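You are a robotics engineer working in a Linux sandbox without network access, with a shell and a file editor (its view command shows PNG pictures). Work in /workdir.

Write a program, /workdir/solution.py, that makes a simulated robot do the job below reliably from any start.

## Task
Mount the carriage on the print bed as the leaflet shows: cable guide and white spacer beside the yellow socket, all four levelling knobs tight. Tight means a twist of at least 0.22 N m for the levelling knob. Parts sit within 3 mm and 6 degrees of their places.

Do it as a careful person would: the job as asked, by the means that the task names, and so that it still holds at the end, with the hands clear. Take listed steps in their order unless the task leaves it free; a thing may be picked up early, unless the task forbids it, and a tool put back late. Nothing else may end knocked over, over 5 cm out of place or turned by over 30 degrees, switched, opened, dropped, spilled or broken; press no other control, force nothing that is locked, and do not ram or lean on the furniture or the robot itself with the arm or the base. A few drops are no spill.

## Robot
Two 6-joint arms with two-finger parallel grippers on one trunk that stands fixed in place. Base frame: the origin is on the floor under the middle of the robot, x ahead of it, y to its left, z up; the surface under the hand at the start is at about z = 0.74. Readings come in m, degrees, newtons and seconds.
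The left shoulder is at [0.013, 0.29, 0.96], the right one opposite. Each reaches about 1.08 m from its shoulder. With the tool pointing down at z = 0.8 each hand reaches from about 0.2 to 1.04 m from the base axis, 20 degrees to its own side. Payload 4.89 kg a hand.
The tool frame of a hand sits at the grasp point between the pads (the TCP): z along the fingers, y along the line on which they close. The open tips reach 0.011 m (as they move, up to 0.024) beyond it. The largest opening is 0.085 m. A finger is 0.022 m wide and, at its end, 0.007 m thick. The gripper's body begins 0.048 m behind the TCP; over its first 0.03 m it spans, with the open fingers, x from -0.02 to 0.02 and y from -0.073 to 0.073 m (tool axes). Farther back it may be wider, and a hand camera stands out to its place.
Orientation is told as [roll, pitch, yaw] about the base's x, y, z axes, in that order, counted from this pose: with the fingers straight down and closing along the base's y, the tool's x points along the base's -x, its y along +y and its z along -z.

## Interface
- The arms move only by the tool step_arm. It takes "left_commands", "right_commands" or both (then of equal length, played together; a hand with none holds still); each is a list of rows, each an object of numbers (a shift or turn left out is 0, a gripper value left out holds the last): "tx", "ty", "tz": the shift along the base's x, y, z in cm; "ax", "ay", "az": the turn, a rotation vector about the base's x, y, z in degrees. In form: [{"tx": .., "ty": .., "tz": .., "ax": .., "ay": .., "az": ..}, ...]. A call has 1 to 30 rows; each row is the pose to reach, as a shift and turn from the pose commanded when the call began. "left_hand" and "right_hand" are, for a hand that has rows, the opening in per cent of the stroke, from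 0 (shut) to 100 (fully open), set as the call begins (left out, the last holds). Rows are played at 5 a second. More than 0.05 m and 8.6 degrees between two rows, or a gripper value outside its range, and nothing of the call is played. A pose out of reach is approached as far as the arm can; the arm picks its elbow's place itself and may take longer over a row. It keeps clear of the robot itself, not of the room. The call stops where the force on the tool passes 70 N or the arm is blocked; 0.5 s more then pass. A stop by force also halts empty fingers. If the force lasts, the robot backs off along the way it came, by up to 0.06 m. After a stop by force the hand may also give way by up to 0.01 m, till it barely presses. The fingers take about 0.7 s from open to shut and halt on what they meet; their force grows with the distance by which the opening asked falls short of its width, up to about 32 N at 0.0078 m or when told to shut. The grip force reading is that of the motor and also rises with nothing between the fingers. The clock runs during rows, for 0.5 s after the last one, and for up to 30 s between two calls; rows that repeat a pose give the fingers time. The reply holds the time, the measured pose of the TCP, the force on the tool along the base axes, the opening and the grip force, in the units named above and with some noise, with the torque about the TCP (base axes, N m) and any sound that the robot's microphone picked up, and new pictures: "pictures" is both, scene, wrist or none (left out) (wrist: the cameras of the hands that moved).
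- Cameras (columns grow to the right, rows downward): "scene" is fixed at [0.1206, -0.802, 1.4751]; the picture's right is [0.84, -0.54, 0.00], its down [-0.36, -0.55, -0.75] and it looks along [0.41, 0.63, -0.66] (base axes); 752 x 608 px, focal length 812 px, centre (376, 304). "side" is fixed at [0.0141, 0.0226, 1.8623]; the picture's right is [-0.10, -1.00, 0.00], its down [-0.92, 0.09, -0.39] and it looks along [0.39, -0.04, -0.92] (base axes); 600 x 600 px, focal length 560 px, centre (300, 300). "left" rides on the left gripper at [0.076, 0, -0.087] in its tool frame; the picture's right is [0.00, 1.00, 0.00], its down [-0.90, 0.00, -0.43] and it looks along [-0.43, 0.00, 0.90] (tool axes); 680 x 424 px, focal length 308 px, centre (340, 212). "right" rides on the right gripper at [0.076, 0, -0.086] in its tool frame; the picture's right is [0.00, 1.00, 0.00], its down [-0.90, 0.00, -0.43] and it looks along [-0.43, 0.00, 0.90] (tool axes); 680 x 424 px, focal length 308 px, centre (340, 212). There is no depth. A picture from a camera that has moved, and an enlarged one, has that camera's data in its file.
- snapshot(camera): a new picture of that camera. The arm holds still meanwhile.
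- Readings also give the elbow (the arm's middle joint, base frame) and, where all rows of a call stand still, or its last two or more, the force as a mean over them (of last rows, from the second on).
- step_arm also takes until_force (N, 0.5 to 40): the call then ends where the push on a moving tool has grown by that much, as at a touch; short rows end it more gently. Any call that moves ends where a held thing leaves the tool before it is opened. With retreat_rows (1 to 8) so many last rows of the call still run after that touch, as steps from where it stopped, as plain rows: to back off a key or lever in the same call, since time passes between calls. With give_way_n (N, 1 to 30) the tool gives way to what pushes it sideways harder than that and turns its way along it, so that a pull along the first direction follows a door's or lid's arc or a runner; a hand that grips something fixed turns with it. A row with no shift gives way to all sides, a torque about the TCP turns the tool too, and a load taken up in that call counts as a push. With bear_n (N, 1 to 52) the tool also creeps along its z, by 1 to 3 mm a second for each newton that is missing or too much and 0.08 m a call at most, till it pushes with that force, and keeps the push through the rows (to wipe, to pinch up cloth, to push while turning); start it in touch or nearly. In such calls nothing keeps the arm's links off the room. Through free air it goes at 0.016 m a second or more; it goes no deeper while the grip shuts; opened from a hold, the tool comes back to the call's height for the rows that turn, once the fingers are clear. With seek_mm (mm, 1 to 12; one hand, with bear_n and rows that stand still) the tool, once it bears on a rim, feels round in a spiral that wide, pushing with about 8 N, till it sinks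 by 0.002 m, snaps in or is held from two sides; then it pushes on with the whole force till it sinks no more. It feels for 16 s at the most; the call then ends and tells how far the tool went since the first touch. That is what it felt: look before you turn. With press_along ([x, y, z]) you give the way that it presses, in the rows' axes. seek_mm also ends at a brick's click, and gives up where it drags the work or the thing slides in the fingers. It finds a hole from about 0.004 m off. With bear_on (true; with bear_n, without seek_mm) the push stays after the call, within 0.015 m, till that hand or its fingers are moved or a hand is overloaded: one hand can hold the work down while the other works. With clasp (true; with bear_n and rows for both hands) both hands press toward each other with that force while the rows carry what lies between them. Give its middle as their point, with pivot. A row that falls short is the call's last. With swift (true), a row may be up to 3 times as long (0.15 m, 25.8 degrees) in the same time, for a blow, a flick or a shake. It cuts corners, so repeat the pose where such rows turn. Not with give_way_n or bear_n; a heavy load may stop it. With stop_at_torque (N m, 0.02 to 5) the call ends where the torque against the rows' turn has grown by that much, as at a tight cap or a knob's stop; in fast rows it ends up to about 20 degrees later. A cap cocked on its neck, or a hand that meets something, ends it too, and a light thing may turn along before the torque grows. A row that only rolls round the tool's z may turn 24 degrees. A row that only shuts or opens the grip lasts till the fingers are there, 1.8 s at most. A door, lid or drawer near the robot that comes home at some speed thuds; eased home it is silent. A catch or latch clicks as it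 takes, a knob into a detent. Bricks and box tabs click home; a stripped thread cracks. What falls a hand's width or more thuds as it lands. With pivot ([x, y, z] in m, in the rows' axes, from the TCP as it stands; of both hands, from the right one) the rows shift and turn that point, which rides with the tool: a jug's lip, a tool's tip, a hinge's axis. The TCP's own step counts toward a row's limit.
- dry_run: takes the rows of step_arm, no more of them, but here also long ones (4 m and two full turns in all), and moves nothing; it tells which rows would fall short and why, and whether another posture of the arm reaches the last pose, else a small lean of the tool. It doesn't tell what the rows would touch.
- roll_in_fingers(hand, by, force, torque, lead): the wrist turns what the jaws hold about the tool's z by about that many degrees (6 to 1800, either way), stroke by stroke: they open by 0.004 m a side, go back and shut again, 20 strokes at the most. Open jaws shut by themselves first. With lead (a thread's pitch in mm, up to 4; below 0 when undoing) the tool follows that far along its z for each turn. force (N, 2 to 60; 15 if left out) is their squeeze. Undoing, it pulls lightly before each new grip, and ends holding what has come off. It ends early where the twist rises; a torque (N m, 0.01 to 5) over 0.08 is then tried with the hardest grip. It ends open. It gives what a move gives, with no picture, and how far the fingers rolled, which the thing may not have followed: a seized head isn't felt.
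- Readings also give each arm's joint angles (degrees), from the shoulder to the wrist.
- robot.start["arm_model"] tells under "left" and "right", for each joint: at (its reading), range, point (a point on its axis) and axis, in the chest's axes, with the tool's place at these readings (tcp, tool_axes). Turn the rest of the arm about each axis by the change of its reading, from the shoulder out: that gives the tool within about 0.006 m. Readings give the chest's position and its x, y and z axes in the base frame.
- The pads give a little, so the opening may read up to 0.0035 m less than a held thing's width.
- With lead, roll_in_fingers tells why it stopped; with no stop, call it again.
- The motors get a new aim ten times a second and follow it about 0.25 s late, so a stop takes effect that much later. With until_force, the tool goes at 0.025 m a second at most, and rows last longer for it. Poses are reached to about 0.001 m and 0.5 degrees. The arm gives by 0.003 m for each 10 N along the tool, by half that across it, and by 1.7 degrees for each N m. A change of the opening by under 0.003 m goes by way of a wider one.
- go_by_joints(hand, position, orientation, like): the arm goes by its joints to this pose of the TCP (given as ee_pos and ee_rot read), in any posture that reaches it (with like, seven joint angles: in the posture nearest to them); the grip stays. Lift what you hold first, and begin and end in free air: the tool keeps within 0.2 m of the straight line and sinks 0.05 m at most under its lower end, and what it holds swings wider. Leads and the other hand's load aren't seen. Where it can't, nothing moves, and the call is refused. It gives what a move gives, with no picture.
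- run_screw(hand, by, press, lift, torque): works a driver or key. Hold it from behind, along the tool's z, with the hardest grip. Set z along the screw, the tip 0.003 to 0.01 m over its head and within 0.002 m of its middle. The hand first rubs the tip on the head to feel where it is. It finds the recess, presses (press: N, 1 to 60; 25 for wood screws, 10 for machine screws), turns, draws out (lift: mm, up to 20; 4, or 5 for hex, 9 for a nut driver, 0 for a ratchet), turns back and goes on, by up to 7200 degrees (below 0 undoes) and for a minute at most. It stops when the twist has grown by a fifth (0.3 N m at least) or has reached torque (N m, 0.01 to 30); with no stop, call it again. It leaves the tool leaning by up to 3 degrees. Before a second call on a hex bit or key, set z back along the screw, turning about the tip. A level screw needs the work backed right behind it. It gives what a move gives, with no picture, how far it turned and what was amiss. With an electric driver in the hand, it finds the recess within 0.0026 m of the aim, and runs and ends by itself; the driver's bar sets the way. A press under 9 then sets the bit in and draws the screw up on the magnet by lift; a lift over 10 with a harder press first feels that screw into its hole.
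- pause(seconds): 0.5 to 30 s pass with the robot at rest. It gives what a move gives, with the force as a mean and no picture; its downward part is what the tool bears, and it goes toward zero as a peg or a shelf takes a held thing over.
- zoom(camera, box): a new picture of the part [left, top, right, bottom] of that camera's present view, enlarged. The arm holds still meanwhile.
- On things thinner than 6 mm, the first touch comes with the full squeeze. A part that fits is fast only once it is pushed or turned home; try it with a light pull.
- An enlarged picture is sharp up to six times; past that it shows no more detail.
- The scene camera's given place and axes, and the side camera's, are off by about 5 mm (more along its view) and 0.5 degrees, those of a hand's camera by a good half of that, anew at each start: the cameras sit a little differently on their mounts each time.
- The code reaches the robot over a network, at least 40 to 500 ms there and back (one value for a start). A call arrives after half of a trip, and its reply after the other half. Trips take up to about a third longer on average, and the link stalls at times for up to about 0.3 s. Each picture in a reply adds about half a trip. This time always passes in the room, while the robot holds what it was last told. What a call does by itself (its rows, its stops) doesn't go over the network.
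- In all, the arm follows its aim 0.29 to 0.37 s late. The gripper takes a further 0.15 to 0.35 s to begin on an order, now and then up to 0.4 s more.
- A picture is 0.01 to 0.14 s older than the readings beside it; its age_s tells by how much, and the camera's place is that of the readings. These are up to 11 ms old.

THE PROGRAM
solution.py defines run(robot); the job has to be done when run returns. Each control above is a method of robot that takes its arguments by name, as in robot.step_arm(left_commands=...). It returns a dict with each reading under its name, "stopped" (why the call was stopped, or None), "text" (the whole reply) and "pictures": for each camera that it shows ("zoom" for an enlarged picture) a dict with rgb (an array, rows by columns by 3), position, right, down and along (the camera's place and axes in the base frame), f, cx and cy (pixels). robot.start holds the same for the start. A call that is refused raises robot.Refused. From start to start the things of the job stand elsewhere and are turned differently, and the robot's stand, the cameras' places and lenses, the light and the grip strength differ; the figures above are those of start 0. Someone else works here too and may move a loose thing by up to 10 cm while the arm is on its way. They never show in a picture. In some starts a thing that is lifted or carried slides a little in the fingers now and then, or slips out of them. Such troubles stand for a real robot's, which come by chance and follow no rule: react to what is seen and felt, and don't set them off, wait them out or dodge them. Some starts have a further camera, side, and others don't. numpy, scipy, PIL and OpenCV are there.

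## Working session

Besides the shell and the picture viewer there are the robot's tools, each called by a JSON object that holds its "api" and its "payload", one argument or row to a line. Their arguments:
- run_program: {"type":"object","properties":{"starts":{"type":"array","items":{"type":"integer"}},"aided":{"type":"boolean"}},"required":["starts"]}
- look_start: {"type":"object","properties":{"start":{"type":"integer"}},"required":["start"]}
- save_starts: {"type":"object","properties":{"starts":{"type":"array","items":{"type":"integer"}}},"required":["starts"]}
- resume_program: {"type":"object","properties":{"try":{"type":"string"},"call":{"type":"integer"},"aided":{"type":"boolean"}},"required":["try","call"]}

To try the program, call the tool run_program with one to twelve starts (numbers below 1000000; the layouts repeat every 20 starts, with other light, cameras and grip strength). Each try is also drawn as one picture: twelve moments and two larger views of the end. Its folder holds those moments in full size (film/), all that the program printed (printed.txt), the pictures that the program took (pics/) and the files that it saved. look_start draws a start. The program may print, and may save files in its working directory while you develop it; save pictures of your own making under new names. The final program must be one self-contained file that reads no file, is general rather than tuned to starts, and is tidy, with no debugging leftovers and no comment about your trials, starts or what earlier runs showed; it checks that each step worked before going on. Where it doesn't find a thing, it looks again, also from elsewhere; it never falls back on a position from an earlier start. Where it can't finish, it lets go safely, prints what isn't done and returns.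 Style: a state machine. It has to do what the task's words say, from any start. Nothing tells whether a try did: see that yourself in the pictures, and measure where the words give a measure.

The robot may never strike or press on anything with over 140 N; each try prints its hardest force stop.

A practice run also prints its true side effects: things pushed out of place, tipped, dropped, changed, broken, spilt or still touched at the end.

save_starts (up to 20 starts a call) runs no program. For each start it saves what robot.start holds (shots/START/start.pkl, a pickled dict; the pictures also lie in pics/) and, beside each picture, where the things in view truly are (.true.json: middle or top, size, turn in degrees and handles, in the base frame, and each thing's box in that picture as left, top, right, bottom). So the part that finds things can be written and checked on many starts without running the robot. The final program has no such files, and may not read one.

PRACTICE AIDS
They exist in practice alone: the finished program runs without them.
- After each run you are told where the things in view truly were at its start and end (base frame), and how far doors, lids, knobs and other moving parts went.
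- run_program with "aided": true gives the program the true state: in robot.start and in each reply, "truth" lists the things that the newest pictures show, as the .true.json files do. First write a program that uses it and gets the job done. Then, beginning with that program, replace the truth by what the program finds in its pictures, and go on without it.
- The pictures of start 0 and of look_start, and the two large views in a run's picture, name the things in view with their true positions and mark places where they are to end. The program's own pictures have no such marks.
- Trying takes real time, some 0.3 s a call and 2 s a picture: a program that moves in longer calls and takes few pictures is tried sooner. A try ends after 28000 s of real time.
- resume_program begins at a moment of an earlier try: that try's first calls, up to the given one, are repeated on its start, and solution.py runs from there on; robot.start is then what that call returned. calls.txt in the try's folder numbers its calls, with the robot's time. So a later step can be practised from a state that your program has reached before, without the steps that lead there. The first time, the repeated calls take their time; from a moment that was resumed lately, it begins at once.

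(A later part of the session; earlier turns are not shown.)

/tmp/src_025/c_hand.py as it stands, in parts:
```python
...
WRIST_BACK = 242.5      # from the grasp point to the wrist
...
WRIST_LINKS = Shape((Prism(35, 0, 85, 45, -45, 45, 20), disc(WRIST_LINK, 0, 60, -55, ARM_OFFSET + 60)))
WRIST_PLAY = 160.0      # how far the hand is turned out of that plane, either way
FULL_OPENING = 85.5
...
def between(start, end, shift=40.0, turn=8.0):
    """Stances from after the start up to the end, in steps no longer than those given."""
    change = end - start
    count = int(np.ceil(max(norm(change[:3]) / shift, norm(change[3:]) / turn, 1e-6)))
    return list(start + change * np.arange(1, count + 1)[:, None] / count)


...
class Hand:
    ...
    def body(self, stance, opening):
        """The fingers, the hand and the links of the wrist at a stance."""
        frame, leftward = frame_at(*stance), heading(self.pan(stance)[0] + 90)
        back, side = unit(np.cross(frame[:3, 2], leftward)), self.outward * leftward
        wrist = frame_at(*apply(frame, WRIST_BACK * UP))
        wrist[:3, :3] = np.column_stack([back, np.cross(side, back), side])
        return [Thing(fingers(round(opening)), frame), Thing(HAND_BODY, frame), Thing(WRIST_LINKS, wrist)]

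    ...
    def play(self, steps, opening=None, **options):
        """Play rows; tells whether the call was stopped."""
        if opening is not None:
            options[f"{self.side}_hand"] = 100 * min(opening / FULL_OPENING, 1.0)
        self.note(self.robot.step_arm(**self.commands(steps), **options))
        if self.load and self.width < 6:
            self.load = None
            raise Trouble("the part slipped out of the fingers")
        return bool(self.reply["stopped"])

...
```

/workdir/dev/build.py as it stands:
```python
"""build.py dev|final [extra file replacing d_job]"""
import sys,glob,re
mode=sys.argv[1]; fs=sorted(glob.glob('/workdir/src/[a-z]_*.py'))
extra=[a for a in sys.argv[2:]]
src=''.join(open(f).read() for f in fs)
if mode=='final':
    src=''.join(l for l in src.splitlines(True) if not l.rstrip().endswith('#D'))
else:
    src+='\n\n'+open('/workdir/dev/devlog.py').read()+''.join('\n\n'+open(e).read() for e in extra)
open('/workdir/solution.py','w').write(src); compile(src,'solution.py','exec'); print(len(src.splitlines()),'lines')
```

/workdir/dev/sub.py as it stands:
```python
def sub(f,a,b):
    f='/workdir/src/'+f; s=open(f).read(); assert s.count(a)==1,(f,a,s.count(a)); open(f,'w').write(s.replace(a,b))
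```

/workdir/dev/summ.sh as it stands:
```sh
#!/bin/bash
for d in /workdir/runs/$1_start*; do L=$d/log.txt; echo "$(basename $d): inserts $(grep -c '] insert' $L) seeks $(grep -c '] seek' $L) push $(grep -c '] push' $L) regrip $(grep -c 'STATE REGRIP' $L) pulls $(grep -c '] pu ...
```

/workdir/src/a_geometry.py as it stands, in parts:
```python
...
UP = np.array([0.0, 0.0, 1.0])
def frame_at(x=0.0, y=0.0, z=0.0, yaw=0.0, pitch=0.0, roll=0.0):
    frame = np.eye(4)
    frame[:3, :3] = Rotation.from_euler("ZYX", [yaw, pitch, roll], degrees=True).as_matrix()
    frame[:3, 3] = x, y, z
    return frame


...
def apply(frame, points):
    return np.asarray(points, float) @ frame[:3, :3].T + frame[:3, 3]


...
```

```bash
cd /workdir; cat > /tmp/e5.py <<'E'
from sub import sub
sub('c_hand.py','''    count = int(np.ceil(max(norm(change[:3]) / shift, norm(change[3:]) / turn, 1e-6)))
''','''    angle = np.hypot(abs(change[3]) + abs(change[5]), change[4])      # with a tilted hand, yaw and roll add up
    count = int(np.ceil(max(norm(change[:3]) / shift, angle / turn, 1e-6)))
''')
sub('c_hand.py','''WRIST_PLAY = ''','''LINK_SAG = 15.0         # the links are taken to be so much lower, as a hand that feels its way does not feel them
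WRIST_PLAY = ''')
sub('c_hand.py','''        wrist = frame_at(*apply(frame, WRIST_BACK * UP))
''','''        wrist = frame_at(*apply(frame, WRIST_BACK * UP) - LINK_SAG * UP)
''')
sub('c_hand.py','''        if self.load and self.width < 6:
''','''        if "blocked" in str(self.reply["stopped"]):
            print(f"The {self.side} arm was blocked.")
        if self.load and self.width < 6:
''')
E
dev/py /tmp/e5.py; sed -i 's/-e passed -e blocked/-e passed -e blocked -e leant/; s/-e .passed. -e blocked/-e passed -e blocked -e leant/' dev/summ.sh; grep -o "stops.*crack" dev/summ.sh; dev/py /tmp/t12.py; grep -E "STATE INSERT|\] insert" runs/023_start30/log.txt | cut -c1-130 | grep -B1 "486\."; grep -h -m1 "stopped in row" runs/02[01]_start{4,16}/log.txt 2>/dev/null | cut -c1-200
```

```text
stops $(grep -c -i -e passed -e blocked -e leant -e thud -e crack
804.5 [np.float64(40.2), np.float64(11.6), np.float64(5.6)] [454.05  34.05 851.67]
795 [np.float64(30.7), np.float64(6.7), np.float64(-3.9)] [454.05  34.05 842.17]
787.5 [np.float64(23.2), np.float64(2.2), np.float64(-11.4)] [454.05  34.05 834.67]
778.5 [np.float64(14.2), np.float64(-6.1), np.float64(-20.4)] [454.05  34.05 825.67]
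775 [np.float64(10.7), np.float64(-9.6), np.float64(-23.9)] [454.05  34.05 822.17]
[[ 426.2   362.5   843.11   81.6   -55.8    -1.1 ]
 [ 389.9  -510.1  1149.06    0.      0.      0.  ]
 [ 389.9  -510.1  1149.06    0.      0.      0.  ]]
  chunk 0 rotvec 4.14 1 true 4.11 1 shift 38.6
  chunk 20 rotvec 4.12 1 true 4.12 1 shift 38.6
[[ 389.9   509.9  1149.06    0.      0.      0.  ]
 [ 416.75  448.75  876.52   69.8    33.53  -18.84]
 [ 416.75  448.75  876.52   69.8    33.53  -18.84]]
  chunk 0 rotvec 7.37 1 true 7.34 1 shift 23.4
840
(np.float64(-1.4), '023_start30', 'insert', array([486., 147., 779.,   2.,  20.,  -0.]))
(np.float64(-0.0), '024_start110', 'insert', array([483., 140., 776., -27.,  24.,   0.]))
(np.float64(25.4), '022_start21', 'insert', array([520., -28., 773., -61.,  55.,  -0.]))
(np.float64(27.1), '023_start41', 'insert', array([519., -24., 772., -60.,  55.,   0.]))
(np.float64(30.6), '024_start112', 'insert', array([558.,  -5., 771.,   5.,  55.,  -0.]))
(np.float64(33.9), '023_start32', 'insert', array([557.,  -5., 771.,   6.,  56.,   0.]))
(np.float64(51.6), '024_start107', 'grasp', array([ 649., -136.,  769.,   60.,  -10.,    0.]))
(np.float64(52.9), '024_start110', 'grasp', array([ 564., -212.,  768.,   -0.,    0.,    0.]))
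(np.float64(53.9), '023_start27', 'grasp', array([ 649., -136.,  769.,   60.,  -10.,    0.]))
(np.float64(54.1), '023_start30', 'grasp', array([ 564., -211.,  768.,   -0.,    0.,    0.]))
[10]    >> the left forearm leant on something, up to 50 N | stops so far: 1 | stopped in row 20 (left hand): the arm was blocked (forearm on something outside)
[124]    >> stopped in row 15 (right hand): touch
[377]    >> stopped in row 5 (right hand): touch
```

```bash
cd /workdir; python dev/build.py dev; grep -c "_dropping_carry" solution.py
```

```text
1721 lines
0
```

{"api": "run_program", "payload": {
  "starts": [130,150,121,132,127,122],
  "aided": false
}}

```text
start 130: the program ran to its end; ended at 1101 s after 546 calls; force stops 0; side effects: none; picture: runs/028_start130/film.png
truly, at the start (base frame, m): heated print bed middle [0.392, 0.066, 0.761], turned 92.0 degrees; cable guide middle [0.566, -0.387, 0.747], turned 41.0 degrees; short spacer middle [0.413, -0.237, 0.751], turned 1.0 degrees; tall spacer middle [0.463, -0.15, 0.753], turned -30.0 degrees; tall spacer middle [0.563, -0.212, 0.749], turned 155.0 degrees; tall spacer middle [0.248, -0.424, 0.749], turned -166.0 degrees; bed carriage middle [0.367, 0.382, 0.755], turned -78.0 degrees; levelling knob middle [0.281, -0.142, 0.751], turned -89.0 degrees; levelling knob middle [0.282, -0.212, 0.751], turned -89.0 degrees; levelling knob middle [0.356, -0.141, 0.751], turned -89.0 degrees; levelling knob middle [0.352, -0.195, 0.751], turned 7.0 degrees; print bed leaflet middle [0.635, 0.102, 0.873], turned -91.0 degrees; print bed fittings tray middle [0.352, -0.216, 0.746], turned -89.0 degrees; print bed parts tray middle [0.367, 0.382, 0.746], turned -78.0 degrees
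truly, at the end (base frame, m): heated print bed middle [0.39, 0.066, 0.761], turned 92.0 degrees; cable guide middle [0.301, -0.018, 0.754], turned 92.0 degrees; short spacer middle [0.313, -0.017, 0.757], turned 4.0 degrees; tall spacer middle [0.307, 0.143, 0.756], turned -25.0 degrees; tall spacer middle [0.471, -0.011, 0.756], turned 158.0 degrees; tall spacer middle [0.467, 0.148, 0.756], turned 172.0 degrees; bed carriage middle [0.389, 0.065, 0.776], turned -88.0 degrees; levelling knob middle [0.312, -0.017, 0.776], turned 179.0 degrees; levelling knob middle [0.472, -0.012, 0.776], turned 159.0 degrees; levelling knob middle [0.467, 0.148, 0.776], turned -122.0 degrees; levelling knob middle [0.307, 0.143, 0.776], turned -43.0 degrees; print bed parts tray middle [0.367, 0.382, 0.746], turned -78.0 degrees
The carriage is mounted and all four knobs are tight.

start 150: the program ran to its end; ended at 1083 s after 578 calls; force stops 0; side effects: none; picture: runs/028_start150/film.png
truly, at the start (base frame, m): heated print bed middle [0.392, 0.066, 0.761], turned 92.0 degrees; cable guide middle [0.567, -0.387, 0.747], turned 41.0 degrees; short spacer middle [0.413, -0.236, 0.751], turned 1.0 degrees; tall spacer middle [0.463, -0.15, 0.753], turned -30.0 degrees; tall spacer middle [0.563, -0.212, 0.749], turned 155.0 degrees; tall spacer middle [0.249, -0.424, 0.749], turned -166.0 degrees; bed carriage middle [0.367, 0.382, 0.755], turned -78.0 degrees; levelling knob middle [0.281, -0.142, 0.751], turned -89.0 degrees; levelling knob middle [0.282, -0.212, 0.751], turned -89.0 degrees; levelling knob middle [0.356, -0.141, 0.751], turned -89.0 degrees; levelling knob middle [0.352, -0.195, 0.751], turned 7.0 degrees; print bed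 leaflet middle [0.635, 0.102, 0.873], turned -91.0 degrees; print bed parts tray middle [0.367, 0.382, 0.746], turned -78.0 degrees
truly, at the end (base frame, m): heated print bed middle [0.391, 0.063, 0.761], turned 92.0 degrees; cable guide middle [0.301, -0.02, 0.754], turned 92.0 degrees; short spacer middle [0.313, -0.019, 0.757], turned 3.0 degrees; tall spacer middle [0.309, 0.141, 0.756], turned -25.0 degrees; tall spacer middle [0.473, -0.015, 0.756], turned 103.0 degrees; tall spacer middle [0.468, 0.146, 0.756], turned 168.0 degrees; bed carriage middle [0.391, 0.063, 0.776], turned -88.0 degrees; levelling knob middle [0.313, -0.019, 0.776], turned 167.0 degrees; levelling knob middle [0.473, -0.014, 0.776], turned 162.0 degrees; levelling knob middle [0.468, 0.146, 0.776], turned -121.0 degrees; levelling knob middle [0.309, 0.141, 0.776], turned -49.0 degrees; print bed parts tray middle [0.367, 0.382, 0.746], turned -78.0 degrees
Trouble in LOOK_CLOSER: the orange spacer is not where it was
The carriage is mounted and all four knobs are tight.

start 121: the program ran to its end; ended at 1125 s after 530 calls; force stops 0; side effects: none; picture: runs/028_start121/film.png
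truly, at the start (base frame, m): heated print bed middle [0.412, 0.051, 0.761], turned 14.0 degrees; cable guide middle [0.351, -0.446, 0.747], turned -77.0 degrees; short spacer middle [0.451, -0.35, 0.751], turned -56.0 degrees; tall spacer middle [0.572, -0.149, 0.747], turned -88.0 degrees; tall spacer middle [0.481, -0.246, 0.753], turned 2.0 degrees; tall spacer middle [0.375, -0.374, 0.749], turned 115.0 degrees; bed carriage middle [0.427, 0.379, 0.755], turned -99.0 degrees; levelling knob middle [0.351, -0.162, 0.751], turned -90.0 degrees; levelling knob middle [0.353, -0.262, 0.751], turned -148.0 degrees; levelling knob middle [0.443, -0.146, 0.751], turned 151.0 degrees; levelling knob middle [0.426, -0.232, 0.751], turned -90.0 degrees; print bed leaflet middle [0.72, 0.041, 0.873], turned -87.0 degrees; print bed parts tray middle [0.427, 0.379, 0.746], turned -99.0 degrees; print bed fittings tray middle [0.421, -0.237, 0.746], turned -90.0 degrees
truly, at the end (base frame, m): heated print bed middle [0.41, 0.049, 0.761], turned 13.0 degrees; cable guide middle [0.311, 0.12, 0.754], turned 12.0 degrees; short spacer middle [0.314, 0.11, 0.757], turned 149.0 degrees; tall spacer middle [0.505, -0.011, 0.756], turned -85.0 degrees; tall spacer middle [0.47, 0.146, 0.756], turned 0.0 degrees; tall spacer middle [0.35, -0.047, 0.756], turned 112.0 degrees; bed carriage middle [0.409, 0.049, 0.776], turned -167.0 degrees; levelling knob middle [0.314, 0.109, 0.776], turned -174.0 degrees; levelling knob middle [0.35, -0.047, 0.776], turned 140.0 degrees; levelling knob middle [0.506, -0.011, 0.776], turned 79.0 degrees; levelling knob middle [0.47, 0.145, 0.776], turned -135.0 degrees; print bed parts tray middle [0.427, 0.379, 0.746], turned -99.0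 degrees
The carriage is mounted and all four knobs are tight.

start 132: the program ran to its end; ended at 1070 s after 526 calls; force stops 0; side effects: none; picture: runs/028_start132/film.png
truly, at the start (base frame, m): heated print bed middle [0.61, 0.081, 0.761], turned -84.0 degrees; cable guide middle [0.704, -0.28, 0.751], turned 141.0 degrees; short spacer middle [0.682, -0.389, 0.747], turned 51.0 degrees; tall spacer middle [0.709, -0.154, 0.753], turned -143.0 degrees; tall spacer middle [0.771, -0.204, 0.747], turned 89.0 degrees; tall spacer middle [0.543, -0.242, 0.753], turned 92.0 degrees; bed carriage middle [0.639, 0.359, 0.755], turned -95.0 degrees; levelling knob middle [0.551, -0.112, 0.751], turned -90.0 degrees; levelling knob middle [0.551, -0.182, 0.751], turned -90.0 degrees; levelling knob middle [0.626, -0.112, 0.751], turned -90.0 degrees; levelling knob middle [0.628, -0.207, 0.751], turned -24.0 degrees; print bed leaflet middle [0.907, 0.073, 0.873], turned -96.0 degrees; print bed parts tray middle [0.639, 0.359, 0.746], turned -95.0 degrees; print bed fittings tray middle [0.621, -0.187, 0.746], turned -90.0 degrees
truly, at the end (base frame, m): heated print bed middle [0.608, 0.079, 0.761], turned -84.0 degrees; cable guide middle [0.692, 0.167, 0.754], turned -84.0 degrees; short spacer middle [0.679, 0.167, 0.757], turned 58.0 degrees; tall spacer middle [0.695, 0.007, 0.756], turned -138.0 degrees; tall spacer middle [0.536, -0.008, 0.756], turned 148.0 degrees; tall spacer middle [0.52, 0.151, 0.756], turned 98.0 degrees; bed carriage middle [0.608, 0.079, 0.776], turned -84.0 degrees; levelling knob middle [0.536, -0.008, 0.776], turned -156.0 degrees; levelling knob middle [0.521, 0.151, 0.776], turned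 -144.0 degrees; levelling knob middle [0.68, 0.166, 0.776], turned -133.0 degrees; levelling knob middle [0.695, 0.007, 0.776], turned -119.0 degrees
The carriage is mounted and all four knobs are tight.

start 127: the program ran to its end; ended at 1121 s after 568 calls; force stops 0; side effects: none; picture: runs/028_start127/film.png
truly, at the start (base frame, m): heated print bed middle [0.398, 0.083, 0.761], turned -1.0 degrees; cable guide middle [0.65, -0.317, 0.747], turned 53.0 degrees; short spacer middle [0.407, -0.299, 0.751], turned -25.0 degrees; tall spacer middle [0.464, -0.116, 0.753], turned -5.0 degrees; tall spacer middle [0.652, -0.13, 0.749], turned -46.0 degrees; tall spacer middle [0.319, -0.241, 0.753], turned -54.0 degrees; bed carriage middle [0.43, 0.428, 0.755], turned -93.0 degrees; levelling knob middle [0.348, -0.096, 0.751], turned -150.0 degrees; levelling knob middle [0.351, -0.182, 0.751], turned -90.0 degrees; levelling knob middle [0.41, -0.097, 0.751], turned 87.0 degrees; levelling knob middle [0.414, -0.203, 0.751], turned 79.0 degrees; print bed leaflet middle [0.725, 0.116, 0.873], turned -90.0 degrees; print bed parts tray middle [0.43, 0.428, 0.746], turned -93.0 degrees; print bed fittings tray middle [0.421, -0.187, 0.746], turned -90.0 degrees
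truly, at the end (base frame, m): heated print bed middle [0.395, 0.079, 0.761], turned -2.0 degrees; cable guide middle [0.317, 0.173, 0.754], turned -1.0 degrees; short spacer middle [0.317, 0.161, 0.757], turned -160.0 degrees; tall spacer middle [0.476, 0.156, 0.756], turned -7.0 degrees; tall spacer middle [0.472, -0.004, 0.756], turned -53.0 degrees; tall spacer middle [0.313, 0.001, 0.756], turned -58.0 degrees; bed carriage middle [0.394, 0.078, 0.776], turned 178.0 degrees; levelling knob middle [0.317, 0.161, 0.776], turned 52.0 degrees; levelling knob middle [0.477, 0.156, 0.776], turned -136.0 degrees; levelling knob middle [0.472, -0.004, 0.776], turned 7.0 degrees; levelling knob middle [0.313, 0.001, 0.776], turned 9.0 degrees; print bed parts tray middle [0.43, 0.428, 0.746], turned -93.0 degrees
Trouble in CARRY: the white spacer is not seen in the fingers
The carriage is mounted and all four knobs are tight.

start 122: the program ran to its end; ended at 1090 s after 527 calls; force stops 0; side effects: none; picture: runs/028_start122/film.png
truly, at the start (base frame, m): heated print bed middle [0.635, 0.073, 0.761], turned -95.0 degrees; cable guide middle [0.709, -0.295, 0.751], turned -133.0 degrees; short spacer middle [0.684, -0.348, 0.747], turned 149.0 degrees; tall spacer middle [0.796, -0.095, 0.749], turned 127.0 degrees; tall spacer middle [0.734, -0.238, 0.753], turned -97.0 degrees; tall spacer middle [0.581, -0.287, 0.753], turned -88.0 degrees; bed carriage middle [0.653, 0.379, 0.755], turned -94.0 degrees; levelling knob middle [0.551, -0.139, 0.751], turned 151.0 degrees; levelling knob middle [0.548, -0.237, 0.751], turned 76.0 degrees; levelling knob middle [0.647, -0.121, 0.751], turned -79.0 degrees; levelling knob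 middle [0.61, -0.224, 0.751], turned 164.0 degrees; print bed parts tray middle [0.653, 0.379, 0.746], turned -94.0 degrees; print bed fittings tray middle [0.648, -0.215, 0.746], turned -88.0 degrees
truly, at the end (base frame, m): heated print bed middle [0.633, 0.071, 0.761], turned -96.0 degrees; cable guide middle [0.732, 0.142, 0.754], turned -96.0 degrees; short spacer middle [0.721, 0.142, 0.757], turned 71.0 degrees; tall spacer middle [0.704, -0.017, 0.756], turned 119.0 degrees; tall spacer middle [0.561, 0.159, 0.756], turned -106.0 degrees; tall spacer middle [0.545, 0.0, 0.756], turned -93.0 degrees; bed carriage middle [0.634, 0.071, 0.776], turned -96.0 degrees; levelling knob middle [0.545, 0.0, 0.776], turned 65.0 degrees; levelling knob middle [0.562, 0.159, 0.776], turned 7.0 degrees; levelling knob middle [0.721, 0.142, 0.776], turned 156.0 degrees; levelling knob middle [0.704, -0.017, 0.776], turned 51.0 degrees
The carriage is mounted and all four knobs are tight.
```

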